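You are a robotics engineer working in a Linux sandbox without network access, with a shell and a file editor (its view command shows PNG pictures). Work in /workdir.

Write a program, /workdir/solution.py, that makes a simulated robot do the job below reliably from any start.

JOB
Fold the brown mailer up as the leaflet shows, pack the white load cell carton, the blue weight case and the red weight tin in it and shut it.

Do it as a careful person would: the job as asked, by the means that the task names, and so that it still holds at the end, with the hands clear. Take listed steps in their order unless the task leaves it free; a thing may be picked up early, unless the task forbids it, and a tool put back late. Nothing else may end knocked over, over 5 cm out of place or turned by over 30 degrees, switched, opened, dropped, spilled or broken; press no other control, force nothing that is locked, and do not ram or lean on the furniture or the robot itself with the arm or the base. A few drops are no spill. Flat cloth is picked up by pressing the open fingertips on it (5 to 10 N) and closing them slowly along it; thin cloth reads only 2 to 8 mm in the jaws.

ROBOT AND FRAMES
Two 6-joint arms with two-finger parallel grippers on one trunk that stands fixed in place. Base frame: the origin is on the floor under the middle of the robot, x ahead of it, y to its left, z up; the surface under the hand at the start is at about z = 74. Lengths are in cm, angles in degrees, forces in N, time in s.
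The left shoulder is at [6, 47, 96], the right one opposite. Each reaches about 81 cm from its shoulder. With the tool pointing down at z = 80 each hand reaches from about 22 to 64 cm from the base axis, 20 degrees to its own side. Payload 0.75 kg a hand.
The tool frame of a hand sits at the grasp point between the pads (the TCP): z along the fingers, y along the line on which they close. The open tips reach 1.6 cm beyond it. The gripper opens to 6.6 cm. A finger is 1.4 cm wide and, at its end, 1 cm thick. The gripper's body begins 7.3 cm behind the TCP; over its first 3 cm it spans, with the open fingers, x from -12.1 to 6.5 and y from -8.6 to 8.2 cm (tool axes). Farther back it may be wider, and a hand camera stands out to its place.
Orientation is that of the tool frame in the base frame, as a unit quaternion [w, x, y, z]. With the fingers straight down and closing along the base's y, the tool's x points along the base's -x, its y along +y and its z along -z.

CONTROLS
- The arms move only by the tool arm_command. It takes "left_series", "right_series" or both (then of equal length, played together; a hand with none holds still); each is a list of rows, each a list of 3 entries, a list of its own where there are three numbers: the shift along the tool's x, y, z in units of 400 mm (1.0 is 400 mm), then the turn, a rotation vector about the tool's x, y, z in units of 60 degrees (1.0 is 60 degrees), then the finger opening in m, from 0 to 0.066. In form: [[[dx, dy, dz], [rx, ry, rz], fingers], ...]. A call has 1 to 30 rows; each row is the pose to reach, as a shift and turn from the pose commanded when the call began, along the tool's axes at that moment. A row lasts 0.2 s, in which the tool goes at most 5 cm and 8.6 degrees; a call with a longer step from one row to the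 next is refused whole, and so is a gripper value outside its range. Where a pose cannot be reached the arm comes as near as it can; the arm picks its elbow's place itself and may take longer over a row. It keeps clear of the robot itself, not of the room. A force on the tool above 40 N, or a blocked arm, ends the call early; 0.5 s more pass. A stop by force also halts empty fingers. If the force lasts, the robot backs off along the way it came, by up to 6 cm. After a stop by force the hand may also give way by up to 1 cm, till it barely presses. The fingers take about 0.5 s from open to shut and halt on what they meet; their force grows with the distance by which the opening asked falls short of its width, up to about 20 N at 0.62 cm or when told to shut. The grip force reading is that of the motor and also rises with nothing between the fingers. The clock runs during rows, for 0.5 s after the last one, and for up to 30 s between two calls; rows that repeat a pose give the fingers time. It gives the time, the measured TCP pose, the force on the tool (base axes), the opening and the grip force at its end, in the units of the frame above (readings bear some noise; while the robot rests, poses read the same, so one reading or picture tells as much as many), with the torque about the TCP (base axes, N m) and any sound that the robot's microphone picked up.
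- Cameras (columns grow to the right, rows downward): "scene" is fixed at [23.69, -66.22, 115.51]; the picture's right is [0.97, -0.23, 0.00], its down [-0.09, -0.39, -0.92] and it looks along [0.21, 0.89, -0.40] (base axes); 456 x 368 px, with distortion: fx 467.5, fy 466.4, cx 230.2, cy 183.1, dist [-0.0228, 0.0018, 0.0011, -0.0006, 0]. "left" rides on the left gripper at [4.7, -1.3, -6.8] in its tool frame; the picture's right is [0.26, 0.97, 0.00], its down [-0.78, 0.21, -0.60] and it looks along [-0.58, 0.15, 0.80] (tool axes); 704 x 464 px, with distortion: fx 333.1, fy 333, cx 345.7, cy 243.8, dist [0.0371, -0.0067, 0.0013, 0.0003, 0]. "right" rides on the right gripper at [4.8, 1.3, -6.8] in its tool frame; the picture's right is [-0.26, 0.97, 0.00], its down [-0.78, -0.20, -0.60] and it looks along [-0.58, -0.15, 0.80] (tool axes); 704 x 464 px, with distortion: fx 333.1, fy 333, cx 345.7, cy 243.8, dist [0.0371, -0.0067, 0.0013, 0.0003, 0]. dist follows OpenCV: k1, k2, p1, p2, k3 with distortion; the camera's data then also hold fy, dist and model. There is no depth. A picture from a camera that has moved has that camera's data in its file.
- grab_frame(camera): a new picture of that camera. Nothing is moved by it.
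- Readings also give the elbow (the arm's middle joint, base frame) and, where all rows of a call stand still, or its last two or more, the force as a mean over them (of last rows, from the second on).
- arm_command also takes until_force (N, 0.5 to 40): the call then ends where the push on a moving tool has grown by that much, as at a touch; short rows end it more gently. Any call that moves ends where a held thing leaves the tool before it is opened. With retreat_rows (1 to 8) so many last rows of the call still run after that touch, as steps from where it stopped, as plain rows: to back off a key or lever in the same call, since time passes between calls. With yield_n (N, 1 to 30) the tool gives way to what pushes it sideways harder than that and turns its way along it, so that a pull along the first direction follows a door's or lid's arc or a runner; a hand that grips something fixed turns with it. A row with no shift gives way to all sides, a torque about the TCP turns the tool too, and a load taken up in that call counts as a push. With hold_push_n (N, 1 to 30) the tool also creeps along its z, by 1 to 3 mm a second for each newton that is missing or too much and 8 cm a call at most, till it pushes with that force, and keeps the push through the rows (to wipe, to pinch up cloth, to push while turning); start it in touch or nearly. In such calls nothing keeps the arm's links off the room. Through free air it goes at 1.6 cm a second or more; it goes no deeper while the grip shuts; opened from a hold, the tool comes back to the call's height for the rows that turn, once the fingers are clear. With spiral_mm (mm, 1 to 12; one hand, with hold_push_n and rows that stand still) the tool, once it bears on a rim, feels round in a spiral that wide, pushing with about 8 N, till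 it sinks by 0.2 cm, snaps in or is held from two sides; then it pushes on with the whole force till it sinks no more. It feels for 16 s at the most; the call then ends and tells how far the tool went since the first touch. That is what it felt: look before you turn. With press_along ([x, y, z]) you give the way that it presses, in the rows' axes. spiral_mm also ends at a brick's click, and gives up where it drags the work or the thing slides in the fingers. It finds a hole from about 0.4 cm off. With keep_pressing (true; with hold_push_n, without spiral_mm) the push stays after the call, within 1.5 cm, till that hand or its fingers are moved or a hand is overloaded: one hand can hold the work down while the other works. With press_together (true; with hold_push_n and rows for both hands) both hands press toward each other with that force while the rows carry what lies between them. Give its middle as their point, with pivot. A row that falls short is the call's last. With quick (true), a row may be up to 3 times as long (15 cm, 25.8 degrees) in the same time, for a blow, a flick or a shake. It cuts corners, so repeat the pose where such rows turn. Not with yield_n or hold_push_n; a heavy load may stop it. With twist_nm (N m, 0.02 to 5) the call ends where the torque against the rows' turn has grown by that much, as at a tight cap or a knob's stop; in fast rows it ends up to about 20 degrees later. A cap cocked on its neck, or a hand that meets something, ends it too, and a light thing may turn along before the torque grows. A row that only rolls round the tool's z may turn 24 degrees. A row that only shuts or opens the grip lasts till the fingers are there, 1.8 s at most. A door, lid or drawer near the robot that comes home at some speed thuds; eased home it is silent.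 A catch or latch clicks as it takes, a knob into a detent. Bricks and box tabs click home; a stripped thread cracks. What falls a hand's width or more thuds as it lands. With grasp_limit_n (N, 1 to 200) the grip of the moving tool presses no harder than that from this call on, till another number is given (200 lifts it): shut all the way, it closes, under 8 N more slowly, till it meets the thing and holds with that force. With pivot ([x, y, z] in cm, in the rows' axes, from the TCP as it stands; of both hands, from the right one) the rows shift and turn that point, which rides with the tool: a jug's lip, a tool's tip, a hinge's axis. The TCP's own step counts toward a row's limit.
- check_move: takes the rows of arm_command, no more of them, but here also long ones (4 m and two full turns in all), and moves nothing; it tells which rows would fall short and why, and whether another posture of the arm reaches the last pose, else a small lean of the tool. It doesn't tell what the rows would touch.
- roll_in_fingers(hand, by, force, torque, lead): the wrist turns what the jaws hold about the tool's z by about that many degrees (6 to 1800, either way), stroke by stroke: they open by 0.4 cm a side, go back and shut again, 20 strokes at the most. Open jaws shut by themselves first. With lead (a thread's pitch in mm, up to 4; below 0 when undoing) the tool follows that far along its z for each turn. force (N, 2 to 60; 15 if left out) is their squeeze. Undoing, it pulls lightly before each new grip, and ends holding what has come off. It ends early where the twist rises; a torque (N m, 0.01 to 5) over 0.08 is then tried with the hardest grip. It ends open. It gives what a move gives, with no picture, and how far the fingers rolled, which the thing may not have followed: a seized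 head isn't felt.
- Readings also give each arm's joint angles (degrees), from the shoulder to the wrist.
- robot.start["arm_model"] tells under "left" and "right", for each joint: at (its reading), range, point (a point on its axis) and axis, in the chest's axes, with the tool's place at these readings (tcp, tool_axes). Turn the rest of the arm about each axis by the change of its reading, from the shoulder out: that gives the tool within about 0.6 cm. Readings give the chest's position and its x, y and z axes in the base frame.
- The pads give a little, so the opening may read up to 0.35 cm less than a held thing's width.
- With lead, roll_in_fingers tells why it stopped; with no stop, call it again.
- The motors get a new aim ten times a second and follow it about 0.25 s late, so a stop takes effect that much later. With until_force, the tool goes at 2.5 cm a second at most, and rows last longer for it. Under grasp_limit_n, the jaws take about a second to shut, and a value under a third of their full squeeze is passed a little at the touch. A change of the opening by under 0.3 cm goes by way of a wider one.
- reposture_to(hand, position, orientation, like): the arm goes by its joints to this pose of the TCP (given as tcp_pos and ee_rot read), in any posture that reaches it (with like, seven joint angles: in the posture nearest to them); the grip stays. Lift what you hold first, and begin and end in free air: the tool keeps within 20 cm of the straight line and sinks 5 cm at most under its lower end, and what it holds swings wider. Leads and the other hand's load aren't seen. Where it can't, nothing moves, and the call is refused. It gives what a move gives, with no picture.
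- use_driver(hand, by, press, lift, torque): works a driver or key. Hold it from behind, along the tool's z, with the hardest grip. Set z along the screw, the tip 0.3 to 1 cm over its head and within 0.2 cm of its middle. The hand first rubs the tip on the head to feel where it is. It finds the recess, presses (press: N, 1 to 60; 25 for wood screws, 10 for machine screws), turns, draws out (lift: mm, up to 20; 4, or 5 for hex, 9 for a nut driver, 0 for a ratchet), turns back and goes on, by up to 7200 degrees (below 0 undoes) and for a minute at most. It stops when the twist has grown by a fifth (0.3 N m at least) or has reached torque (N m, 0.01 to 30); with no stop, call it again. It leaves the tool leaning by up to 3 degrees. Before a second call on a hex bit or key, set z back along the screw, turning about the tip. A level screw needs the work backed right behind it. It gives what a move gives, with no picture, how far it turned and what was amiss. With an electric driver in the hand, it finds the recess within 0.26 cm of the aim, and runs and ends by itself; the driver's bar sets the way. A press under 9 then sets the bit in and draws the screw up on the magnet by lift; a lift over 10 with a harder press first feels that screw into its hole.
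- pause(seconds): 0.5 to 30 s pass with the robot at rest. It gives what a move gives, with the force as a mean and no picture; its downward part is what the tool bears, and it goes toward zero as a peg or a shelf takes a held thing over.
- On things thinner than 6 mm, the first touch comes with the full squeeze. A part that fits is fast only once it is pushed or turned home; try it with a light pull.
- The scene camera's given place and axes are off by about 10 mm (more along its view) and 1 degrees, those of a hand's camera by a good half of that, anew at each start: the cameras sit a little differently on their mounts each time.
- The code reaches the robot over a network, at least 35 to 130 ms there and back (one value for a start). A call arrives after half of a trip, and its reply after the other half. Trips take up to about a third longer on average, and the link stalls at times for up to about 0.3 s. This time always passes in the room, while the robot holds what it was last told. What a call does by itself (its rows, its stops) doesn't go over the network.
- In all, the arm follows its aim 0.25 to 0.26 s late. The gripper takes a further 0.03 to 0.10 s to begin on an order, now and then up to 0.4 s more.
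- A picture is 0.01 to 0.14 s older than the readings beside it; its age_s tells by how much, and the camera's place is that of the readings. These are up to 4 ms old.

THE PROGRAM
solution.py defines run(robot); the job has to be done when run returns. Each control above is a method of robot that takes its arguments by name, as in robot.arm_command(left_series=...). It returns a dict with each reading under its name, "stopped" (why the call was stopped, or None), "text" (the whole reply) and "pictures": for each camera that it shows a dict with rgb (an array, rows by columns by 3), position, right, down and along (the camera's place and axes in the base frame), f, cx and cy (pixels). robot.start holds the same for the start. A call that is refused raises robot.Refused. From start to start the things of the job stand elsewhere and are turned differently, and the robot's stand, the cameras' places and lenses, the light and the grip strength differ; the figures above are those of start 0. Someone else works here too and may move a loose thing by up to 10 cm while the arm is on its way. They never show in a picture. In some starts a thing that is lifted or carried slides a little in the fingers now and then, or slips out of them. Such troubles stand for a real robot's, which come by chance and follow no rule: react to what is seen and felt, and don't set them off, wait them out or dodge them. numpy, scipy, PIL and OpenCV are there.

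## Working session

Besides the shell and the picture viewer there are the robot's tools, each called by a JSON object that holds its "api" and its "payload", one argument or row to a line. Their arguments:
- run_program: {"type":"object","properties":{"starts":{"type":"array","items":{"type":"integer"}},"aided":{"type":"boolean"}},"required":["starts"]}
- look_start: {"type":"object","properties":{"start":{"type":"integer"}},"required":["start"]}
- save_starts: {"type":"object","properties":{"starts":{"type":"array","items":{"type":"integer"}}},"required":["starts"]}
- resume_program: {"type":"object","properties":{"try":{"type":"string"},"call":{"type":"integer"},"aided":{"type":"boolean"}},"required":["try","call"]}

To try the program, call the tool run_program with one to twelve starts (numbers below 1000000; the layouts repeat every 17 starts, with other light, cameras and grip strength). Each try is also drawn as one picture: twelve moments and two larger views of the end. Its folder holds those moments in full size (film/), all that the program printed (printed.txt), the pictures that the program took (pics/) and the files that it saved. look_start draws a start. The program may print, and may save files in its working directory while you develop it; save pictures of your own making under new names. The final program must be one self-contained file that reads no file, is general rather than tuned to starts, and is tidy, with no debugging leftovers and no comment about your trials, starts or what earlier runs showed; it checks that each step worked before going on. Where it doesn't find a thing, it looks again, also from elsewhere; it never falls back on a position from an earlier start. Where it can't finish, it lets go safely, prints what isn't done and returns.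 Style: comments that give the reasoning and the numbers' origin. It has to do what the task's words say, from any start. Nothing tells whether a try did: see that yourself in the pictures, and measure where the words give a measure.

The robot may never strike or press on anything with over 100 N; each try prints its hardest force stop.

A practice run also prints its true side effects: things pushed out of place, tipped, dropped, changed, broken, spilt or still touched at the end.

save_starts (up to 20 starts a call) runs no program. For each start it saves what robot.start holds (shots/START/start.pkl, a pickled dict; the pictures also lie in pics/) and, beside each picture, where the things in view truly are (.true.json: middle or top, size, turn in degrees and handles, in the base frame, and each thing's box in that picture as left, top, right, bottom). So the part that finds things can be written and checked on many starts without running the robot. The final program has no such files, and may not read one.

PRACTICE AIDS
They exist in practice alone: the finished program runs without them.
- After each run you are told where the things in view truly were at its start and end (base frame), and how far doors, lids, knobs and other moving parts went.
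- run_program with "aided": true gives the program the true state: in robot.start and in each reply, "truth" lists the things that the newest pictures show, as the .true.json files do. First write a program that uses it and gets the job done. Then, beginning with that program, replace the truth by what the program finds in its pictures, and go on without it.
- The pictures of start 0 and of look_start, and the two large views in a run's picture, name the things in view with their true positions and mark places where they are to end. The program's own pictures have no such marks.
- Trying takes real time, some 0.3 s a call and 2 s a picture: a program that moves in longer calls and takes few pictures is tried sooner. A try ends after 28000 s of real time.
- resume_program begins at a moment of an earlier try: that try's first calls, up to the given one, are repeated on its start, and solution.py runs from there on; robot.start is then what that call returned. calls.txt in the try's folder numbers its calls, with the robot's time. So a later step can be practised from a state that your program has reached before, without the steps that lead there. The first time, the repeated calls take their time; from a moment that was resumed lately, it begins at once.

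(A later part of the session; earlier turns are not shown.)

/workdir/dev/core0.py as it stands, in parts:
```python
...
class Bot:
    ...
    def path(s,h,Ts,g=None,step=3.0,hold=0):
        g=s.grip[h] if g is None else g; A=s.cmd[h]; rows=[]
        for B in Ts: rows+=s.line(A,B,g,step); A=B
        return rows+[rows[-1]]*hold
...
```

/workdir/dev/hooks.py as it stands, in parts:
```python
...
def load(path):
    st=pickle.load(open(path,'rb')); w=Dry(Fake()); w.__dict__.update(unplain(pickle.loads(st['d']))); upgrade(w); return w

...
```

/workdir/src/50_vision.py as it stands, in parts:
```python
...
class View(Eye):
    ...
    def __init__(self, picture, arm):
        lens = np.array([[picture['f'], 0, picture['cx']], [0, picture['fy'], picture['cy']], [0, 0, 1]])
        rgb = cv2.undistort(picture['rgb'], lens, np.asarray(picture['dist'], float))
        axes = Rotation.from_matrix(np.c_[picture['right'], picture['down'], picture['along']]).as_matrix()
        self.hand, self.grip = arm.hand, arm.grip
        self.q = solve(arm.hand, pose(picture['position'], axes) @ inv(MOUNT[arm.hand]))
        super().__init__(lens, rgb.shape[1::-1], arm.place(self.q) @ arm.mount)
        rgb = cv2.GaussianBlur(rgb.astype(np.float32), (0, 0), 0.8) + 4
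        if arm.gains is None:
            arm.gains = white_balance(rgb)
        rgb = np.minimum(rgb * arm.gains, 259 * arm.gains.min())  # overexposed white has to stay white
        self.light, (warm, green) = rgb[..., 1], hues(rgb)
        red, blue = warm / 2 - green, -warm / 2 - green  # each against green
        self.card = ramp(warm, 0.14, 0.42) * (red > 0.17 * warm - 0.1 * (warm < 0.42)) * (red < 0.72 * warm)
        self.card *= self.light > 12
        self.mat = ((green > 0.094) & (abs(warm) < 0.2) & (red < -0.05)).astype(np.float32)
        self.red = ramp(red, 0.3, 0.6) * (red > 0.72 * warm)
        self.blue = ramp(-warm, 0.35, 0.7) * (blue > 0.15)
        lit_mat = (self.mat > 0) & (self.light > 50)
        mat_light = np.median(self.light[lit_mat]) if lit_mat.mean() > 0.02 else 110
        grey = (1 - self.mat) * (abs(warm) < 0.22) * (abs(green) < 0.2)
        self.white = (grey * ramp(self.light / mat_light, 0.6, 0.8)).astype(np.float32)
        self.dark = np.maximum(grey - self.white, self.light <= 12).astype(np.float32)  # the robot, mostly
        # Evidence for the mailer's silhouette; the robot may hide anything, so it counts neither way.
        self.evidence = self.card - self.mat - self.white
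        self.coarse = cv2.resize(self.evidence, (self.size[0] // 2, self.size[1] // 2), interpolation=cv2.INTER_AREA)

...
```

View /tmp/a.png

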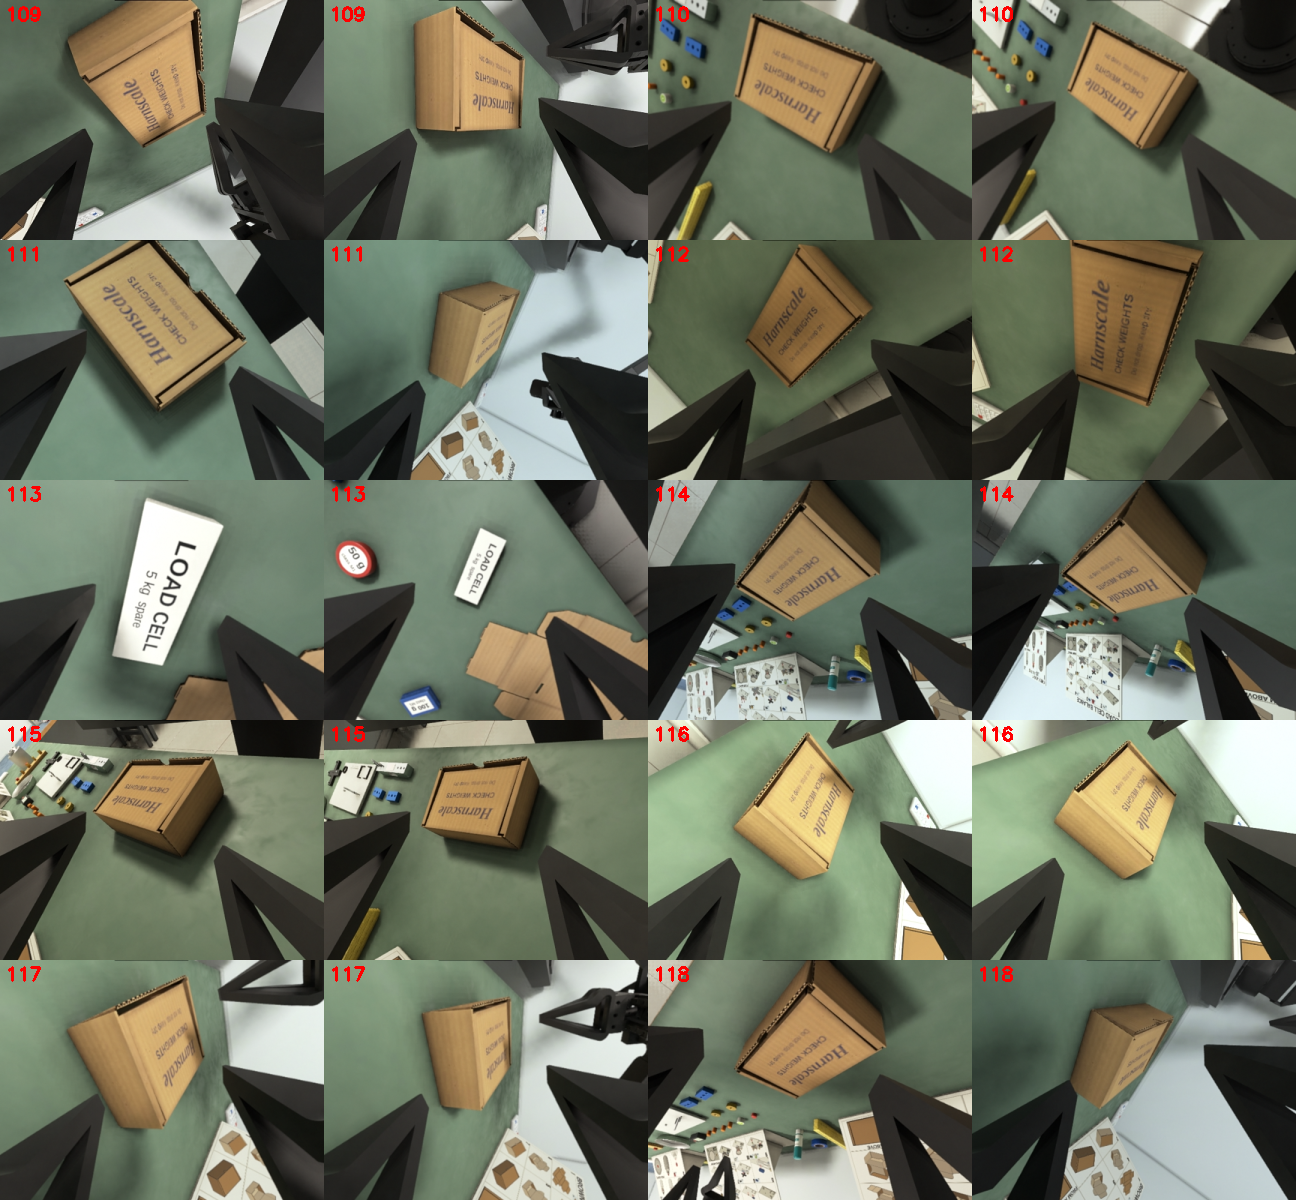

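{"api": "run_program", "payload": {
  "starts": [119,120,121,122,123,124,125,129,130,131]
}}

```text
start 119: the program ran to its end; ended at 1683 s after 634 calls; force stops 0; side effects: none; picture: runs/071_start119/film.png
truly, at the start (base frame, cm): brown mailer middle [38.3, 18.0, 74.1], turned -99.0 degrees; white load cell carton middle [43.3, -12.3, 74.8], turned -72.0 degrees; brown mailer inside top [38.7, 17.9, 74.3], turned -99.0 degrees; blue weight case middle [31.4, -10.7, 74.8], turned 151.0 degrees; red weight tin middle [54.9, -19.4, 74.8], turned 167.0 degrees; brown mailer front wall middle [29.8, 19.3, 74.1], turned to 0.0 degrees (shut 90.0, open 0.0); brown mailer left outer wall middle [40.0, 29.6, 74.1], turned to -0.0 degrees (shut 90.0, open 0.0); brown mailer left front ear middle [31.6, 30.1, 74.1], turned to -0.0 degrees (shut 90.0, open 0.0); brown mailer back wall middle [46.7, 16.7, 74.1], turned to -0.0 degrees (shut 90.0, open 0.0); brown mailer left wall top middle [40.5, 32.8, 74.1], turned to 0.0 degrees (shut 90.0, open 0.0); brown mailer right inner wall middle [35.5, 0.0, 74.1], turned to 0.0 degrees (shut 90.0, open 0.0); brown mailer left back ear middle [48.2, 27.6, 74.1], turned to 0.0 degrees (shut 90.0, open 0.0); brown mailer right front ear middle [28.3, 8.4, 74.1], turned to -0.0 degrees (shut 90.0, open 0.0); brown mailer right outer wall middle [36.5, 6.4, 74.1], turned to -0.0 degrees (shut 90.0, open 0.0); brown mailer left inner wall middle [41.0, 35.9, 74.1], turned to 0.0 degrees (shut 90.0, open 0.0); brown mailer right wall top middle [36.0, 3.2, 74.1], turned to 0.0 degrees (shut 90.0, open 0.0)
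truly, at the end (base frame, cm): brown mailer middle [35.0, 2.1, 74.1], turned -81.0 degrees; blue spacer middle [36.5, -37.5, 74.6], turned -95.0 degrees; bar load cell middle [29.0, -33.5, 76.5], turned -90.0 degrees; balance base middle [36.5, -57.0, 76.8], turned -90.0 degrees; thumb nut middle [44.0, -37.0, 74.7], turned 0.0 degrees; blue spacer middle [36.5, -29.0, 74.6], turned -86.0 degrees; pan pad middle [51.5, -41.5, 74.9], turned -90.0 degrees; pan pad middle [52.1, -46.5, 74.9], turned -90.0 degrees; pan pad middle [51.5, -51.5, 74.9], turned -90.0 degrees; thumb nut middle [44.0, -29.0, 74.7], turned 0.0 degrees; bubble level middle [51.5, -35.5, 74.8], turned -90.0 degrees; pan pad middle [52.1, -56.5, 74.9], turned -90.0 degrees; overload stop middle [51.5, -29.0, 74.6], turned -90.0 degrees; display module middle [52.0, -64.8, 75.1], turned -90.0 degrees; brown mailer left wall top middle [33.7, 10.5, 80.0], turned to 85.2 degrees (shut 90.0, open 0.0); brown mailer left outer wall middle [33.6, 10.8, 77.1], turned to 89.5 degrees (shut 90.0, open 0.0)
truly, parts that move: brown mailer front wall turns from 90 (shut) to 0 (open) degrees: 0 at the start, 0 to 145.9 on the way, 83.7 at the end; brown mailer left outer wall turns from 90 (shut) to 0 (open) degrees: -0 at the start, -0.1 to 90.5 on the way, 89.5 at the end; brown mailer left front ear turns from 90 (shut) to 0 (open) degrees: -0 at the start, -21.9 to 145.8 on the way, 89.4 at the end; brown mailer back wall turns from 90 (shut) to 0 (open) degrees: -0 at the start, -0.1 to 160.8 on the way, 89 at the end; brown mailer left wall top turns from 90 (shut) to 0 (open) degrees: 0 at the start, 0 to 98.7 on the way, 85.2 at the end; brown mailer right inner wall turns from 90 (shut) to 0 (open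) degrees: 0 at the start, 0 to 110.3 on the way, 94.9 at the end; brown mailer left back ear turns from 90 (shut) to 0 (open) degrees: 0 at the start, -77.9 to 146.4 on the way, 89.5 at the end; brown mailer right front ear turns from 90 (shut) to 0 (open) degrees: -0 at the start, -21.9 to 149.4 on the way, 89.4 at the end
The mailer is folded, packed and shut.

start 120: the program ran to its end; ended at 1610 s after 619 calls; force stops 0; side effects: none; picture: runs/071_start120/film.png
truly, at the start (base frame, cm): brown mailer middle [32.2, 25.6, 74.1], turned -75.0 degrees; white load cell carton middle [30.0, -4.3, 74.8], turned -142.0 degrees; brown mailer inside top [32.6, 25.7, 74.3], turned -75.0 degrees; blue weight case middle [40.8, -5.8, 74.8], turned 138.0 degrees; red weight tin middle [45.9, 5.7, 74.8], turned 113.0 degrees; brown mailer back wall middle [40.4, 27.8, 74.1], turned to -0.0 degrees (shut 90.0, open 0.0); brown mailer left back ear middle [37.5, 38.4, 74.1], turned to 0.0 degrees (shut 90.0, open 0.0); brown mailer lid middle [48.5, 29.9, 74.1], turned to -0.0 degrees (shut 90.0, open 0.0); brown mailer left lid wing middle [46.1, 39.5, 74.1], turned to 0.0 degrees (shut 90.0, open 0.0); brown mailer left outer wall middle [29.1, 36.9, 74.1], turned to -0.0 degrees (shut 90.0, open 0.0); brown mailer right back ear middle [43.1, 17.1, 74.1], turned to 0.0 degrees (shut 90.0, open 0.0); brown mailer left wall top middle [28.3, 40.1, 74.1], turned to 0.0 degrees (shut 90.0, open 0.0); brown mailer right lid wing middle [51.2, 20.5, 74.1], turned to 0.0 degrees (shut 90.0, open 0.0); brown mailer tuck flap middle [56.3, 32.0, 74.1], turned to -0.0 degrees (shut 90.0, open 0.0); brown mailer right outer wall middle [35.2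, 14.2, 74.1], turned to -0.0 degrees (shut 90.0, open 0.0); brown mailer front wall middle [23.9, 23.4, 74.1], turned to 0.0 degrees (shut 90.0, open 0.0)
truly, at the end (base frame, cm): brown mailer middle [34.7, 2.8, 74.1], turned -85.0 degrees; balance base middle [36.5, -47.0, 76.8], turned -90.0 degrees; blue spacer middle [36.5, -27.5, 74.6], turned -95.0 degrees; pan pad middle [51.5, -41.5, 74.9], turned -90.0 degrees; pan pad middle [52.1, -46.5, 74.9], turned -90.0 degrees; pan pad middle [52.1, -36.5, 74.9], turned -90.0 degrees; display module middle [52.0, -54.8, 75.1], turned -90.0 degrees; thumb nut middle [44.0, -27.0, 74.7], turned 0.0 degrees; bar load cell middle [29.0, -23.5, 76.5], turned -90.0 degrees; pan pad middle [51.5, -31.5, 74.9], turned -90.0 degrees; pan carrier middle [32.5, -69.5, 74.8], turned -85.0 degrees; blue spacer middle [36.5, -19.0, 74.6], turned -86.0 degrees; bubble level middle [51.5, -25.5, 74.8], turned -90.0 degrees; thumb nut middle [44.0, -19.0, 74.7], turned 0.0 degrees; brown mailer left wall top middle [33.9, 11.2, 80.0], turned to 86.8 degrees (shut 90.0, open 0.0); round pan middle [49.0, -70.5, 75.3], turned 0.0 degrees
truly, parts that move: brown mailer back wall turns from 90 (shut) to 0 (open) degrees: -0 at the start, -0.1 to 160.7 on the way, 89 at the end; brown mailer left back ear turns from 90 (shut) to 0 (open) degrees: 0 at the start, -77.6 to 150 on the way, 89.5 at the end; brown mailer lid turns from 90 (shut) to 0 (open) degrees: -0 at the start, -89.9 to 93.4 on the way, 93.3 at the end; brown mailer left lid wing turns from 90 (shut) to 0 (open) degrees: 0 at the start, -5.2 to 119.5 on the way, 88.9 at the end; brown mailer left outer wall turns from 90 (shut) to 0 (open) degrees: -0 at the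 start, -0 to 90.5 on the way, 89.5 at the end; brown mailer right back ear turns from 90 (shut) to 0 (open) degrees: 0 at the start, -77.6 to 148.2 on the way, 89.5 at the end; brown mailer left wall top turns from 90 (shut) to 0 (open) degrees: 0 at the start, 0 to 98.7 on the way, 86.8 at the end; brown mailer right lid wing turns from 90 (shut) to 0 (open) degrees: 0 at the start, 0 to 121.5 on the way, 88.9 at the end
The mailer is folded, packed and shut.

start 121: the program ran to its end; ended at 1583 s after 622 calls; force stops 0; side effects: none; picture: runs/071_start121/film.png
truly, at the start (base frame, cm): brown mailer middle [35.5, 30.7, 74.1], turned -105.0 degrees; white load cell carton middle [57.3, 8.0, 74.8], turned -110.0 degrees; brown mailer inside top [35.9, 30.6, 74.3], turned -105.0 degrees; blue weight case middle [28.6, -8.8, 74.8], turned 27.0 degrees; red weight tin middle [43.5, -1.4, 74.8], turned -45.0 degrees; brown mailer back wall middle [43.8, 28.4, 74.1], turned to -0.0 degrees (shut 90.0, open 0.0); brown mailer left outer wall middle [38.7, 42.0, 74.1], turned to -0.0 degrees (shut 90.0, open 0.0); brown mailer front wall middle [27.3, 32.9, 74.1], turned to 0.0 degrees (shut 90.0, open 0.0); brown mailer left back ear middle [46.6, 39.0, 74.1], turned to 0.0 degrees (shut 90.0, open 0.0); brown mailer right outer wall middle [32.4, 19.3, 74.1], turned to -0.0 degrees (shut 90.0, open 0.0); brown mailer left wall top middle [39.5, 45.1, 74.1], turned to 0.0 degrees (shut 90.0, open 0.0); brown mailer right back ear middle [40.7, 17.8, 74.1], turned to 0.0 degrees (shut 90.0, open 0.0); brown mailer left front ear middle [30.3, 43.5, 74.1], turned to -0.0 degrees (shut 90.0, open 0.0); brown mailer lid middle [51.9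, 26.2, 74.1], turned to -0.0 degrees (shut 90.0, open 0.0); blue spacer middle [36.5, -19.0, 74.6], turned -86.0 degrees; brown mailer right front ear middle [24.5, 22.3, 74.1], turned to -0.0 degrees (shut 90.0, open 0.0)
truly, at the end (base frame, cm): brown mailer middle [35.3, 2.2, 74.1], turned -83.0 degrees; balance base middle [36.5, -47.0, 76.8], turned -90.0 degrees; blue spacer middle [36.5, -27.5, 74.6], turned -95.0 degrees; pan pad middle [51.5, -41.5, 74.9], turned -90.0 degrees; pan pad middle [52.1, -46.5, 74.9], turned -90.0 degrees; pan pad middle [52.1, -36.5, 74.9], turned -90.0 degrees; display module middle [52.0, -54.8, 75.1], turned -90.0 degrees; bar load cell middle [29.0, -23.5, 76.5], turned -90.0 degrees; pan pad middle [51.5, -31.5, 74.9], turned -90.0 degrees; pan carrier middle [32.5, -69.5, 74.8], turned -85.0 degrees; blue spacer middle [36.5, -19.0, 74.6], turned -86.0 degrees; bubble level middle [51.5, -25.5, 74.8], turned -90.0 degrees; thumb nut middle [44.0, -19.0, 74.7], turned 0.0 degrees; round pan middle [49.0, -70.5, 75.3], turned 0.0 degrees; brown mailer left wall top middle [34.2, 10.7, 80.0], turned to 85.3 degrees (shut 90.0, open 0.0); balance leaflet middle [70.4, -47.0, 87.3], turned -90.0 degrees
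truly, parts that move: brown mailer back wall turns from 90 (shut) to 0 (open) degrees: -0 at the start, -0.1 to 161.3 on the way, 88.5 at the end; brown mailer left outer wall turns from 90 (shut) to 0 (open) degrees: -0 at the start, -0 to 90.5 on the way, 89.5 at the end; brown mailer front wall turns from 90 (shut) to 0 (open) degrees: 0 at the start, 0 to 146.4 on the way, 86.4 at the end; brown mailer left back ear turns from 90 (shut) to 0 (open) degrees: 0 at the start, -78.9 to 152.1 on the way, 89.5 at the end; brown mailer right outer wall turns from 90 (shut) to 0 (open) degrees: -0 at the start, -0 to 90.5 on the way, 89.5 at the end; brown mailer left wall top turns from 90 (shut) to 0 (open) degrees: 0 at the start, 0 to 98.4 on the way, 85.3 at the end; brown mailer right back ear turns from 90 (shut) to 0 (open) degrees: 0 at the start, -78.9 to 148.7 on the way, 89.5 at the end; brown mailer left front ear turns from 90 (shut) to 0 (open) degrees: -0 at the start, -10.3 to 153.8 on the way, 89.5 at the end
The blue weight case slipped out of the fingers; looking for it.
The mailer is folded, packed and shut.

start 122: the program ran to its end; ended at 1643 s after 648 calls; force stops 1, the hardest at 40 N; side effects: none; picture: runs/071_start122/film.png
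truly, at the start (base frame, cm): brown mailer middle [48.9, 13.7, 74.1], turned 34.0 degrees; white load cell carton middle [55.8, -3.9, 74.8], turned -131.0 degrees; brown mailer inside top [48.6, 14.0, 74.3], turned 34.0 degrees; blue weight case middle [42.9, -12.8, 74.8], turned -116.0 degrees; red weight tin middle [50.7, -19.6, 74.8], turned 115.0 degrees; brown mailer left back ear middle [35.1, 14.6, 74.1], turned to 0.0 degrees (shut 90.0, open 0.0); brown mailer left wall top middle [36.4, 5.4, 74.1], turned to 0.0 degrees (shut 90.0, open 0.0); brown mailer left outer wall middle [39.1, 7.2, 74.1], turned to -0.0 degrees (shut 90.0, open 0.0); brown mailer left inner wall middle [33.7, 3.6, 74.1], turned to 0.0 degrees (shut 90.0, open 0.0); brown mailer left lid wing middle [31.2, 22.4, 74.1], turned to 0.0 degrees (shut 90.0, open 0.0); brown mailer back wall middle [44.1, 20.8, 74.1], turned to -0.0 degrees (shut 90.0, open 0.0); brown mailer left front ear middle [44.4, 0.6, 74.1], turned to -0.0 degrees (shut 90.0, open 0.0); brown mailer lid middle [39.5, 27.8, 74.1], turned to -0.0 degrees (shut 90.0, open 0.0); brown mailer front wall middle [53.6, 6.6, 74.1], turned to 0.0 degrees (shut 90.0, open 0.0); brown mailer tuck flap middle [35.0, 34.5, 74.1], turned to -0.0 degrees (shut 90.0, open 0.0); brown mailer right back ear middle [53.3, 26.8, 74.1], turned to 0.0 degrees (shut 90.0, open 0.0)
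truly, at the end (base frame, cm): brown mailer middle [35.8, 2.3, 74.1], turned -84.0 degrees; white load cell carton middle [35.4, 6.1, 75.1], turned -170.0 degrees; brown mailer inside top [36.2, 2.3, 74.3], turned -84.0 degrees; blue weight case middle [38.5, 0.3, 75.1], turned -84.0 degrees; red weight tin middle [33.2, -1.0, 75.1], turned 145.0 degrees; bar load cell middle [34.0, -33.5, 76.5], turned -90.0 degrees; blue spacer middle [41.5, -37.5, 74.6], turned -95.0 degrees; balance base middle [41.5, -57.0, 76.8], turned -90.0 degrees; thumb nut middle [49.0, -37.0, 74.7], turned 0.0 degrees; blue spacer middle [41.5, -29.0, 74.6], turned -86.0 degrees; thumb nut middle [49.0, -29.0, 74.7], turned 0.0 degrees; pan pad middle [56.5, -41.5, 74.9], turned -90.0 degrees; pan pad middle [57.1, -46.5, 74.9], turned -90.0 degrees; pan pad middle [56.5, -51.5, 74.9], turned -90.0 degrees; bubble level middle [56.5, -35.5, 74.8], turned -90.0 degrees; pan pad middle [57.1, -56.5, 74.9], turned -90.0 degrees
truly, parts that move: brown mailer left back ear turns from 90 (shut) to 0 (open) degrees: 0 at the start, -78.9 to 152.7 on the way, 89.5 at the end; brown mailer left wall top turns from 90 (shut) to 0 (open) degrees: 0 at the start, 0 to 98.7 on the way, 84.5 at the end; brown mailer left outer wall turns from 90 (shut) to 0 (open) degrees: -0 at the start, -0 to 90.5 on the way, 89.5 at the end; brown mailer left inner wall turns from 90 (shut) to 0 (open) degrees: 0 at the start, -0.1 to 110.6 on the way, 94.8 at the end; brown mailer left lid wing turns from 90 (shut) to 0 (open) degrees: 0 at the start, -3.5 to 120.2 on the way, 88.9 at the end; brown mailer back wall turns from 90 (shut) to 0 (open) degrees: -0 at the start, -0.1 to 161.4 on the way, 88.7 at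 the end; brown mailer left front ear turns from 90 (shut) to 0 (open) degrees: -0 at the start, -26.7 to 146.7 on the way, 89.5 at the end; brown mailer lid turns from 90 (shut) to 0 (open) degrees: -0 at the start, -89.7 to 93.9 on the way, 93.7 at the end
While trying to lock the right wall: stopped in row 4 (right hand): the force on the tool passed its limit at 40 N (the readings are from after the stop); the commanded pose is now the measured one.
The mailer is folded, packed and shut.

start 123: the program ran to its end; ended at 1587 s after 594 calls; force stops 0; side effects: none; picture: runs/071_start123/film.png
truly, at the start (base frame, cm): brown mailer middle [34.8, 8.3, 74.1], turned -77.0 degrees; white load cell carton middle [52.6, -9.3, 74.8], turned 161.0 degrees; brown mailer inside top [35.2, 8.4, 74.3], turned -77.0 degrees; blue weight case middle [61.7, -8.8, 74.8], turned 97.0 degrees; red weight tin middle [54.4, -17.0, 74.8], turned -71.0 degrees; brown mailer left outer wall middle [32.1, 19.8, 74.1], turned to -0.0 degrees (shut 90.0, open 0.0); brown mailer right inner wall middle [38.9, -9.4, 74.1], turned to 0.0 degrees (shut 90.0, open 0.0); brown mailer left wall top middle [31.4, 22.9, 74.1], turned to 0.0 degrees (shut 90.0, open 0.0); blue spacer middle [36.5, -29.0, 74.6], turned -86.0 degrees; brown mailer left front ear middle [24.1, 17.1, 74.1], turned to -0.0 degrees (shut 90.0, open 0.0); brown mailer front wall middle [26.5, 6.4, 74.1], turned to 0.0 degrees (shut 90.0, open 0.0); brown mailer left back ear middle [40.5, 20.9, 74.1], turned to 0.0 degrees (shut 90.0, open 0.0); thumb nut middle [44.0, -29.0, 74.7], turned 0.0 degrees; brown mailer right wall top middle [38.2, -6.3, 74.1], turned to 0.0 degrees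 (shut 90.0, open 0.0); brown mailer back wall middle [43.1, 10.3, 74.1], turned to -0.0 degrees (shut 90.0, open 0.0); brown mailer left inner wall middle [30.6, 26.0, 74.1], turned to 0.0 degrees (shut 90.0, open 0.0)
truly, at the end (base frame, cm): brown mailer middle [35.5, 1.9, 74.1], turned -86.0 degrees; blue spacer middle [36.5, -37.5, 74.6], turned -95.0 degrees; bar load cell middle [29.0, -33.5, 76.5], turned -90.0 degrees; balance base middle [36.5, -57.0, 76.8], turned -90.0 degrees; thumb nut middle [44.0, -37.0, 74.7], turned 0.0 degrees; blue spacer middle [36.5, -29.0, 74.6], turned -86.0 degrees; pan pad middle [51.5, -41.5, 74.9], turned -90.0 degrees; pan pad middle [52.1, -46.5, 74.9], turned -90.0 degrees; pan pad middle [51.5, -51.5, 74.9], turned -90.0 degrees; thumb nut middle [44.0, -29.0, 74.7], turned 0.0 degrees; bubble level middle [51.5, -35.5, 74.8], turned -90.0 degrees; pan pad middle [52.1, -56.5, 74.9], turned -90.0 degrees; overload stop middle [51.5, -29.0, 74.6], turned -90.0 degrees; display module middle [52.0, -64.8, 75.1], turned -90.0 degrees; brown mailer left wall top middle [34.9, 10.4, 80.0], turned to 86.5 degrees (shut 90.0, open 0.0); brown mailer left outer wall middle [34.9, 10.8, 77.1], turned to 89.5 degrees (shut 90.0, open 0.0)
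truly, parts that move: brown mailer left outer wall turns from 90 (shut) to 0 (open) degrees: -0 at the start, -0 to 90.5 on the way, 89.5 at the end; brown mailer right inner wall turns from 90 (shut) to 0 (open) degrees: 0 at the start, 0 to 110 on the way, 93.6 at the end; brown mailer left wall top turns from 90 (shut) to 0 (open) degrees: 0 at the start, 0 to 99.5 on the way, 86.5 at the end; brown mailer left front ear turns from 90 (shut) to 0 (open) degrees: -0 at the start, -22.4 to 150.6 on the way, 89.5 at the end; brown mailer front wall turns from 90 (shut) to 0 (open) degrees: 0 at the start, 0 to 146.1 on the way, 87.2 at the end; brown mailer left back ear turns from 90 (shut) to 0 (open) degrees: 0 at the start, -78.7 to 152.3 on the way, 89.5 at the end; brown mailer right wall top turns from 90 (shut) to 0 (open) degrees: 0 at the start, 0 to 98.9 on the way, 85.6 at the end; brown mailer back wall turns from 90 (shut) to 0 (open) degrees: -0 at the start, -0.1 to 161 on the way, 89.2 at the end
The mailer is folded, packed and shut.

start 124: the program ran to its end; ended at 1568 s after 595 calls; force stops 0; side effects: none; picture: runs/071_start124/film.png
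truly, at the start (base frame, cm): brown mailer middle [38.0, 24.2, 74.1], turned -110.0 degrees; white load cell carton middle [47.0, -15.4, 74.8], turned 141.0 degrees; brown mailer inside top [38.3, 24.1, 74.3], turned -110.0 degrees; blue weight case middle [48.2, -4.0, 74.8], turned 142.0 degrees; red weight tin middle [59.6, -2.2, 74.8], turned -97.0 degrees; brown mailer left outer wall middle [42.0, 35.3, 74.1], turned to -0.0 degrees (shut 90.0, open 0.0); brown mailer left back ear middle [49.6, 31.7, 74.1], turned to 0.0 degrees (shut 90.0, open 0.0); brown mailer back wall middle [46.0, 21.3, 74.1], turned to -0.0 degrees (shut 90.0, open 0.0); brown mailer left wall top middle [43.1, 38.3, 74.1], turned to 0.0 degrees (shut 90.0, open 0.0); brown mailer left inner wall middle [44.2, 41.3, 74.1], turned to 0.0 degrees (shut 90.0, open 0.0); brown mailer left front ear middle [33.8, 37.5, 74.1], turned to -0.0 degrees (shut 90.0, open 0.0); brown mailer left lid wing middle [57.3, 27.6, 74.1], turned to 0.0 degrees (shut 90.0, open 0.0); brown mailer front wall middle [30.0, 27.2, 74.1], turned to 0.0 degrees (shut 90.0, open 0.0); brown mailer lid middle [53.9, 18.4, 74.1], turned to -0.0 degrees (shut 90.0, open 0.0); brown mailer right back ear middle [42.1, 11.0, 74.1], turned to 0.0 degrees (shut 90.0, open 0.0); brown mailer right outer wall middle [33.9, 13.2, 74.1], turned to -0.0 degrees (shut 90.0, open 0.0)
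truly, at the end (base frame, cm): brown mailer middle [35.8, 2.2, 74.1], turned -82.0 degrees; white load cell carton middle [35.4, 5.9, 75.1], turned -170.0 degrees; brown mailer inside top [36.2, 2.3, 74.3], turned -82.0 degrees; blue weight case middle [38.4, 0.1, 75.1], turned 98.0 degrees; red weight tin middle [33.5, -1.0, 75.1], turned -152.0 degrees; balance base middle [41.5, -52.0, 76.8], turned -90.0 degrees; blue spacer middle [41.5, -32.5, 74.6], turned -95.0 degrees; bar load cell middle [34.0, -28.5, 76.5], turned -90.0 degrees; thumb nut middle [49.0, -32.0, 74.7], turned 0.0 degrees; blue spacer middle [41.5, -24.0, 74.6], turned -86.0 degrees; pan pad middle [56.5, -46.5, 74.9], turned -90.0 degrees; pan pad middle [57.1, -41.5, 74.9], turned -90.0 degrees; pan pad middle [57.1, -51.5, 74.9], turned -90.0 degrees; pan pad middle [56.5, -36.5, 74.9], turned -90.0 degrees; bubble level middle [56.5, -30.5, 74.8], turned -90.0 degrees; display module middle [57.0, -59.8, 75.1], turned -90.0 degrees
truly, parts that move: brown mailer left outer wall turns from 90 (shut) to 0 (open) degrees: -0 at the start, -0 to 90.5 on the way, 89.5 at the end; brown mailer left back ear turns from 90 (shut) to 0 (open) degrees: 0 at the start, -77 to 151.1 on the way, 89.5 at the end; brown mailer back wall turns from 90 (shut) to 0 (open) degrees: -0 at the start, -0.1 to 160.5 on the way, 90 at the end; brown mailer left wall top turns from 90 (shut) to 0 (open) degrees: 0 at the start, 0 to 98.4 on the way, 88.2 at the end; brown mailer left inner wall turns from 90 (shut) to 0 (open) degrees: 0 at the start, -0.1 to 110 on the way, 91.1 at the end; brown mailer left front ear turns from 90 (shut) to 0 (open) degrees: -0 at the start, -22.3 to 150.2 on the way, 89.5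 at the end; brown mailer left lid wing turns from 90 (shut) to 0 (open) degrees: 0 at the start, -4.9 to 119.2 on the way, 88.9 at the end; brown mailer front wall turns from 90 (shut) to 0 (open) degrees: 0 at the start, 0 to 146.1 on the way, 86.6 at the end
The mailer is folded, packed and shut.

start 125: the program ran to its end; ended at 1584 s after 606 calls; force stops 0; side effects: none; picture: runs/071_start125/film.png
truly, at the start (base frame, cm): brown mailer middle [41.3, 27.8, 74.1], turned -99.0 degrees; white load cell carton middle [38.4, -5.5, 74.8], turned -169.0 degrees; brown mailer inside top [41.7, 27.7, 74.3], turned -99.0 degrees; blue weight case middle [56.5, -18.6, 74.8], turned -163.0 degrees; red weight tin middle [47.7, -8.2, 74.8], turned 42.0 degrees; brown mailer right inner wall middle [38.6, 9.8, 74.1], turned to 0.0 degrees (shut 90.0, open 0.0); blue spacer middle [41.5, -24.0, 74.6], turned -86.0 degrees; brown mailer right wall top middle [39.1, 13.0, 74.1], turned to 0.0 degrees (shut 90.0, open 0.0); brown mailer front wall middle [32.9, 29.1, 74.1], turned to 0.0 degrees (shut 90.0, open 0.0); bar load cell middle [34.0, -28.5, 76.5], turned -90.0 degrees; brown mailer right front ear middle [31.3, 18.2, 74.1], turned to -0.0 degrees (shut 90.0, open 0.0); thumb nut middle [49.0, -24.0, 74.7], turned 0.0 degrees; brown mailer right outer wall middle [39.6, 16.2, 74.1], turned to -0.0 degrees (shut 90.0, open 0.0); brown mailer left front ear middle [34.6, 39.9, 74.1], turned to -0.0 degrees (shut 90.0, open 0.0); brown mailer back wall middle [49.8, 26.5, 74.1], turned to -0.0 degrees (shut 90.0, open 0.0); brown mailer right back ear middle [48.0, 15.7, 74.1], turned to 0.0 degrees (shut 90.0, open 0.0)
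truly, at the end (base frame, cm): balance base middle [41.5, -52.0, 76.8], turned -90.0 degrees; blue spacer middle [41.5, -32.5, 74.6], turned -95.0 degrees; bar load cell middle [34.0, -28.5, 76.5], turned -90.0 degrees; thumb nut middle [49.0, -32.0, 74.7], turned 0.0 degrees; pan pad middle [56.5, -46.5, 74.9], turned -90.0 degrees; blue spacer middle [41.5, -24.0, 74.6], turned -86.0 degrees; pan pad middle [57.1, -41.5, 74.9], turned -90.0 degrees; pan pad middle [57.1, -51.5, 74.9], turned -90.0 degrees; pan pad middle [56.5, -36.5, 74.9], turned -90.0 degrees; thumb nut middle [49.0, -24.0, 74.7], turned 0.0 degrees; bubble level middle [56.5, -30.5, 74.8], turned -90.0 degrees; display module middle [57.0, -59.8, 75.1], turned -90.0 degrees; brown mailer left wall top middle [35.5, 11.2, 80.0], turned to 83.6 degrees (shut 90.0, open 0.0); pan carrier middle [37.5, -74.5, 74.8], turned -85.0 degrees; overload stop middle [56.5, -24.0, 74.6], turned -90.0 degrees; brown mailer left outer wall middle [35.5, 11.5, 77.1], turned to 89.5 degrees (shut 90.0, open 0.0)
truly, parts that move: brown mailer right inner wall turns from 90 (shut) to 0 (open) degrees: 0 at the start, 0 to 107.9 on the way, 94.4 at the end; brown mailer right wall top turns from 90 (shut) to 0 (open) degrees: 0 at the start, 0 to 98.7 on the way, 84.9 at the end; brown mailer front wall turns from 90 (shut) to 0 (open) degrees: 0 at the start, 0 to 146.5 on the way, 87.1 at the end; brown mailer right front ear turns from 90 (shut) to 0 (open) degrees: -0 at the start, -23.4 to 149.9 on the way, 89.5 at the end; brown mailer right outer wall turns from 90 (shut) to 0 (open) degrees: -0 at the start, -0.1 to 90.4 on the way, 89.5 at the end; brown mailer left front ear turns from 90 (shut)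 to 0 (open) degrees: -0 at the start, -23.4 to 147.8 on the way, 89.5 at the end; brown mailer back wall turns from 90 (shut) to 0 (open) degrees: -0 at the start, -0.1 to 161 on the way, 89.3 at the end; brown mailer right back ear turns from 90 (shut) to 0 (open) degrees: 0 at the start, -78.8 to 149.9 on the way, 89.5 at the end
While trying to move the white load cell carton aside: the white load cell carton has moved.
The mailer is folded, packed and shut.

start 129: the program ran to its end; ended at 1633 s after 628 calls; force stops 0; side effects: none; picture: runs/071_start129/film.png
truly, at the start (base frame, cm): brown mailer middle [39.3, 18.3, 74.1], turned -147.0 degrees; white load cell carton middle [56.7, -13.1, 74.8], turned -17.0 degrees; brown mailer inside top [39.5, 18.0, 74.3], turned -147.0 degrees; blue weight case middle [43.9, -14.2, 74.8], turned -169.0 degrees; red weight tin middle [35.3, -10.7, 74.8], turned -28.0 degrees; brown mailer right outer wall middle [29.5, 11.9, 74.1], turned to -0.0 degrees (shut 90.0, open 0.0); brown mailer right back ear middle [34.7, 5.3, 74.1], turned to 0.0 degrees (shut 90.0, open 0.0); brown mailer right front ear middle [25.5, 19.4, 74.1], turned to -0.0 degrees (shut 90.0, open 0.0); brown mailer back wall middle [44.0, 11.1, 74.1], turned to -0.0 degrees (shut 90.0, open 0.0); brown mailer front wall middle [34.7, 25.5, 74.1], turned to 0.0 degrees (shut 90.0, open 0.0); brown mailer right lid wing middle [40.4, -1.3, 74.1], turned to 0.0 degrees (shut 90.0, open 0.0); brown mailer lid middle [48.6, 4.1, 74.1], turned to -0.0 degrees (shut 90.0, open 0.0); brown mailer left outer wall middle [49.2, 24.7, 74.1], turned to -0.0 degrees (shut 90.0, open 0.0); blue spacer middle [36.5, -29.0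, 74.6], turned -86.0 degrees; brown mailer left back ear middle [53.1, 17.3, 74.1], turned to 0.0 degrees (shut 90.0, open 0.0); brown mailer left front ear middle [43.9, 31.4, 74.1], turned to -0.0 degrees (shut 90.0, open 0.0)
truly, at the end (base frame, cm): brown mailer middle [35.8, 1.7, 74.1], turned -81.0 degrees; blue spacer middle [36.5, -37.5, 74.6], turned -95.0 degrees; bar load cell middle [29.0, -33.5, 76.5], turned -90.0 degrees; balance base middle [36.5, -57.0, 76.8], turned -90.0 degrees; thumb nut middle [44.0, -37.0, 74.7], turned 0.0 degrees; blue spacer middle [36.5, -29.0, 74.6], turned -86.0 degrees; pan pad middle [51.5, -41.5, 74.9], turned -90.0 degrees; pan pad middle [52.1, -46.5, 74.9], turned -90.0 degrees; pan pad middle [51.5, -51.5, 74.9], turned -90.0 degrees; thumb nut middle [44.0, -29.0, 74.7], turned 0.0 degrees; bubble level middle [51.5, -35.5, 74.8], turned -90.0 degrees; pan pad middle [52.1, -56.5, 74.9], turned -90.0 degrees; overload stop middle [51.5, -29.0, 74.6], turned -90.0 degrees; display module middle [52.0, -64.8, 75.1], turned -90.0 degrees; brown mailer left wall top middle [34.4, 10.1, 80.0], turned to 86.3 degrees (shut 90.0, open 0.0); brown mailer left outer wall middle [34.4, 10.4, 77.1], turned to 89.5 degrees (shut 90.0, open 0.0)
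truly, parts that move: brown mailer right outer wall turns from 90 (shut) to 0 (open) degrees: -0 at the start, -0 to 90.4 on the way, 89.5 at the end; brown mailer right back ear turns from 90 (shut) to 0 (open) degrees: 0 at the start, -78.9 to 146.5 on the way, 89.5 at the end; brown mailer right front ear turns from 90 (shut) to 0 (open) degrees: -0 at the start, -25.6 to 149.5 on the way, 89.5 at the end; brown mailer back wall turns from 90 (shut) to 0 (open) degrees: -0 at the start, -0.1 to 161.3 on the way, 88.5 at the end; brown mailer front wall turns from 90 (shut) to 0 (open) degrees: 0 at the start, 0 to 147.2 on the way, 86.5 at the end; brown mailer right lid wing turns from 90 (shut) to 0 (open) degrees: 0 at the start, -0.1 to 125.7 on the way, 88.9 at the end; brown mailer lid turns from 90 (shut) to 0 (open) degrees: -0 at the start, -91 to 94 on the way, 93.9 at the end; brown mailer left outer wall turns from 90 (shut) to 0 (open) degrees: -0 at the start, -0 to 90.5 on the way, 89.5 at the end
The mailer is folded, packed and shut.

start 130: the program ran to its end; ended at 1587 s after 624 calls; force stops 0; side effects: none; picture: runs/071_start130/film.png
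truly, at the start (base frame, cm): brown mailer middle [33.1, 29.1, 74.1], turned -66.0 degrees; white load cell carton middle [32.6, 1.2, 74.8], turned 22.0 degrees; brown mailer inside top [33.5, 29.3, 74.3], turned -66.0 degrees; blue weight case middle [56.2, 10.6, 74.8], turned -21.0 degrees; red weight tin middle [43.2, -10.6, 74.8], turned 70.0 degrees; blue spacer middle [36.5, -19.0, 74.6], turned -86.0 degrees; brown mailer back wall middle [41.0, 32.6, 74.1], turned to -0.0 degrees (shut 90.0, open 0.0); thumb nut middle [44.0, -19.0, 74.7], turned 0.0 degrees; brown mailer right inner wall middle [40.5, 12.5, 74.1], turned to 0.0 degrees (shut 90.0, open 0.0); brown mailer lid middle [48.7, 35.9, 74.1], turned to -0.0 degrees (shut 90.0, open 0.0); brown mailer left back ear middle [36.4, 42.6, 74.1], turned to 0.0 degrees (shut 90.0, open 0.0); brown mailer left lid wing middle [44.8, 45.0, 74.1], turned to 0.0 degrees (shut 90.0, open 0.0); bar load cell middle [29.0, -23.5, 76.5], turned -90.0 degrees; brown mailer right wall top middle [39.2, 15.4, 74.1], turned to 0.0 degrees (shut 90.0, open 0.0); brown mailer right front ear middle [29.9, 15.7, 74.1], turned to -0.0 degrees (shut 90.0, open 0.0); brown mailer left outer wall middle [28.4, 39.9, 74.1], turned to -0.0 degrees (shut 90.0, open 0.0)
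truly, at the end (base frame, cm): brown mailer middle [35.6, 2.3, 74.1], turned -84.0 degrees; balance base middle [36.5, -47.0, 76.8], turned -90.0 degrees; pan pad middle [51.5, -41.5, 74.9], turned -90.0 degrees; blue spacer middle [36.5, -27.5, 74.6], turned -95.0 degrees; pan pad middle [52.1, -46.5, 74.9], turned -90.0 degrees; pan pad middle [52.1, -36.5, 74.9], turned -90.0 degrees; display module middle [52.0, -54.8, 75.1], turned -90.0 degrees; thumb nut middle [44.0, -27.0, 74.7], turned 0.0 degrees; bar load cell middle [29.0, -23.5, 76.5], turned -90.0 degrees; pan pad middle [51.5, -31.5, 74.9], turned -90.0 degrees; pan carrier middle [32.5, -69.5, 74.8], turned -85.0 degrees; blue spacer middle [35.8, -19.2, 74.6], turned -64.0 degrees; bubble level middle [51.5, -25.5, 74.8], turned -90.0 degrees; thumb nut middle [44.0, -19.0, 74.7], turned 0.0 degrees; round pan middle [49.0, -70.5, 75.3], turned 0.0 degrees; brown mailer left wall top middle [34.7, 10.8, 80.0], turned to 88.0 degrees (shut 90.0, open 0.0)
truly, parts that move: brown mailer back wall turns from 90 (shut) to 0 (open) degrees: -0 at the start, -0.1 to 161.2 on the way, 88.3 at the end; brown mailer right inner wall turns from 90 (shut) to 0 (open) degrees: 0 at the start, 0 to 109.7 on the way, 93.8 at the end; brown mailer lid turns from 90 (shut) to 0 (open) degrees: -0 at the start, -92.1 to 94.2 on the way, 94.1 at the end; brown mailer left back ear turns from 90 (shut) to 0 (open) degrees: 0 at the start, -78.9 to 151.9 on the way, 89.5 at the end; brown mailer left lid wing turns from 90 (shut) to 0 (open) degrees: 0 at the start, -5.4 to 125 on the way, 88.9 at the end; brown mailer right wall top turns from 90 (shut) to 0 (open) degrees: 0 at the start, 0 to 98.5 on the way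, 85.5 at the end; brown mailer right front ear turns from 90 (shut) to 0 (open) degrees: -0 at the start, -20.7 to 146.7 on the way, 89.5 at the end; brown mailer left outer wall turns from 90 (shut) to 0 (open) degrees: -0 at the start, -0 to 90.4 on the way, 89.5 at the end
The mailer is folded, packed and shut.

start 131: the program ran to its end; ended at 1546 s after 604 calls; force stops 0; side effects: kit nut0 tipped; kit nut0 was pushed out of place; picture: runs/071_start131/film.png
truly, at the start (base frame, cm): brown mailer middle [35.0, 32.6, 74.1], turned -122.0 degrees; white load cell carton middle [47.3, -9.5, 74.8], turned 36.0 degrees; brown mailer inside top [35.4, 32.4, 74.3], turned -122.0 degrees; blue weight case middle [28.9, -9.1, 74.8], turned 147.0 degrees; red weight tin middle [37.0, 0.9, 74.8], turned -141.0 degrees; blue spacer middle [36.5, -19.0, 74.6], turned -86.0 degrees; thumb nut middle [44.0, -19.0, 74.7], turned 0.0 degrees; bar load cell middle [29.0, -23.5, 76.5], turned -90.0 degrees; brown mailer right lid wing middle [44.2, 15.2, 74.1], turned to 0.0 degrees (shut 90.0, open 0.0); overload stop middle [51.5, -19.0, 74.6], turned -90.0 degrees; brown mailer right back ear middle [36.3, 18.8, 74.1], turned to 0.0 degrees (shut 90.0, open 0.0); brown mailer right inner wall middle [25.4, 17.2, 74.1], turned to 0.0 degrees (shut 90.0, open 0.0); blue spacer middle [36.5, -27.5, 74.6], turned -95.0 degrees; thumb nut middle [44.0, -27.0, 74.7], turned 0.0 degrees; brown mailer front wall middle [27.8, 37.2, 74.1], turned to 0.0 degrees (shut 90.0, open 0.0); brown mailer right wall top middle [27.1, 19.9, 74.1], turned to 0.0 degrees (shut 90.0, open 0.0)
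truly, at the end (base frame, cm): brown mailer middle [35.3, 2.6, 74.1], turned -85.0 degrees; balance base middle [36.5, -47.0, 76.8], turned -90.0 degrees; pan pad middle [51.5, -41.5, 74.9], turned -90.0 degrees; pan pad middle [52.1, -46.5, 74.9], turned -90.0 degrees; blue spacer middle [36.5, -27.5, 74.6], turned -95.0 degrees; pan pad middle [52.1, -36.5, 74.9], turned -90.0 degrees; display module middle [52.0, -54.8, 75.1], turned -90.0 degrees; thumb nut middle [44.0, -27.0, 74.7], turned 0.0 degrees; bar load cell middle [29.0, -23.5, 76.5], turned -90.0 degrees; pan pad middle [51.5, -31.5, 74.9], turned -90.0 degrees; pan carrier middle [32.5, -69.5, 74.8], turned -85.0 degrees; blue spacer middle [36.5, -19.0, 74.6], turned -86.0 degrees; bubble level middle [51.5, -25.5, 74.8], turned -90.0 degrees; thumb nut middle [43.7, -18.6, 75.3], turned 39.0 degrees; round pan middle [49.0, -70.5, 75.3], turned 0.0 degrees; brown mailer left wall top middle [34.5, 11.1, 80.0], turned to 86.9 degrees (shut 90.0, open 0.0)
truly, parts that move: brown mailer right lid wing turns from 90 (shut) to 0 (open) degrees: 0 at the start, 0 to 118.8 on the way, 88.9 at the end; brown mailer right back ear turns from 90 (shut) to 0 (open) degrees: 0 at the start, -78.9 to 147.7 on the way, 89.5 at the end; brown mailer right inner wall turns from 90 (shut) to 0 (open) degrees: 0 at the start, -0.1 to 107.6 on the way, 93.6 at the end; brown mailer front wall turns from 90 (shut) to 0 (open) degrees: 0 at the start, 0 to 145.2 on the way, 86.4 at the end; brown mailer right wall top turns from 90 (shut) to 0 (open) degrees: 0 at the start, 0 to 98.6 on the way, 85.7 at the end; brown mailer left front ear turns from 90 (shut) to 0 (open) degrees: -0 at the start, -8.1 to 149.1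 on the way, 89.5 at the end; brown mailer left outer wall turns from 90 (shut) to 0 (open) degrees: -0 at the start, -0 to 90.5 on the way, 89.5 at the end; brown mailer left wall top turns from 90 (shut) to 0 (open) degrees: 0 at the start, 0 to 98.5 on the way, 86.9 at the end
While trying to pack the red weight tin: there is no way to move the red weight tin aside.
The mailer is folded, packed and shut.
```

```bash
cd /workdir; cat > dev/cr.py <<'E'
"cr.py out run x y z [lo hi]: crops of all hand pictures that show the point"
import sys,cv2,numpy as np,glob,os,json
run=sys.argv[2]; P=np.array(list(map(float,sys.argv[3:6]))); lo,hi=(map(int,sys.argv[6:8]) if len(sys.argv)>6 else (0,9999))
ims=[]
for f in sorted(glob.glob(f'/workdir/runs/{run}/pics/*_left.png')+glob.glob(f'/workdir/runs/{run}/pics/*_right.png'),key=lambda f:int(os.path.basename(f).split('_')[0])):
    k=int(os.path.basename(f).split('_')[0])
    if not lo<=k<=hi: continue
    d=json.load(open(f[:-4]+'.json')); r=P-d['position']; z=r@d['along']
    if z<3 or np.linalg.norm(r)>50: continue
    u,v=r@d['right']/z*d['f']+d['cx'],r@d['down']/z*d['f']+d['cy']
    if not(10<u<694 and 10<v<454): continue
    s=int(7*d['f']/z); im=cv2.getRectSubPix(cv2.imread(f),(2*s,2*s),(float(u),float(v))); im=cv2.resize(im,(128,128),interpolation=cv2.INTER_AREA)
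    if im[48:80,48:80].mean()<45: continue
    cv2.putText(im,os.path.basename(f)[:5],(2,14),0,.5,(0,0,255),1); ims.append(im)
while len(ims)%10: ims.append(ims[0]*0)
cv2.imwrite(sys.argv[1],np.vstack([np.hstack(ims[i:i+10]) for i in range(0,len(ims),10)]))
E
python dev/cr.py /tmp/a.png 071_start131 44 -19 74.7; python dev/cr.py /tmp/b.png 071_start130 36.5 -19 74.6
```

```text
(no output)
```

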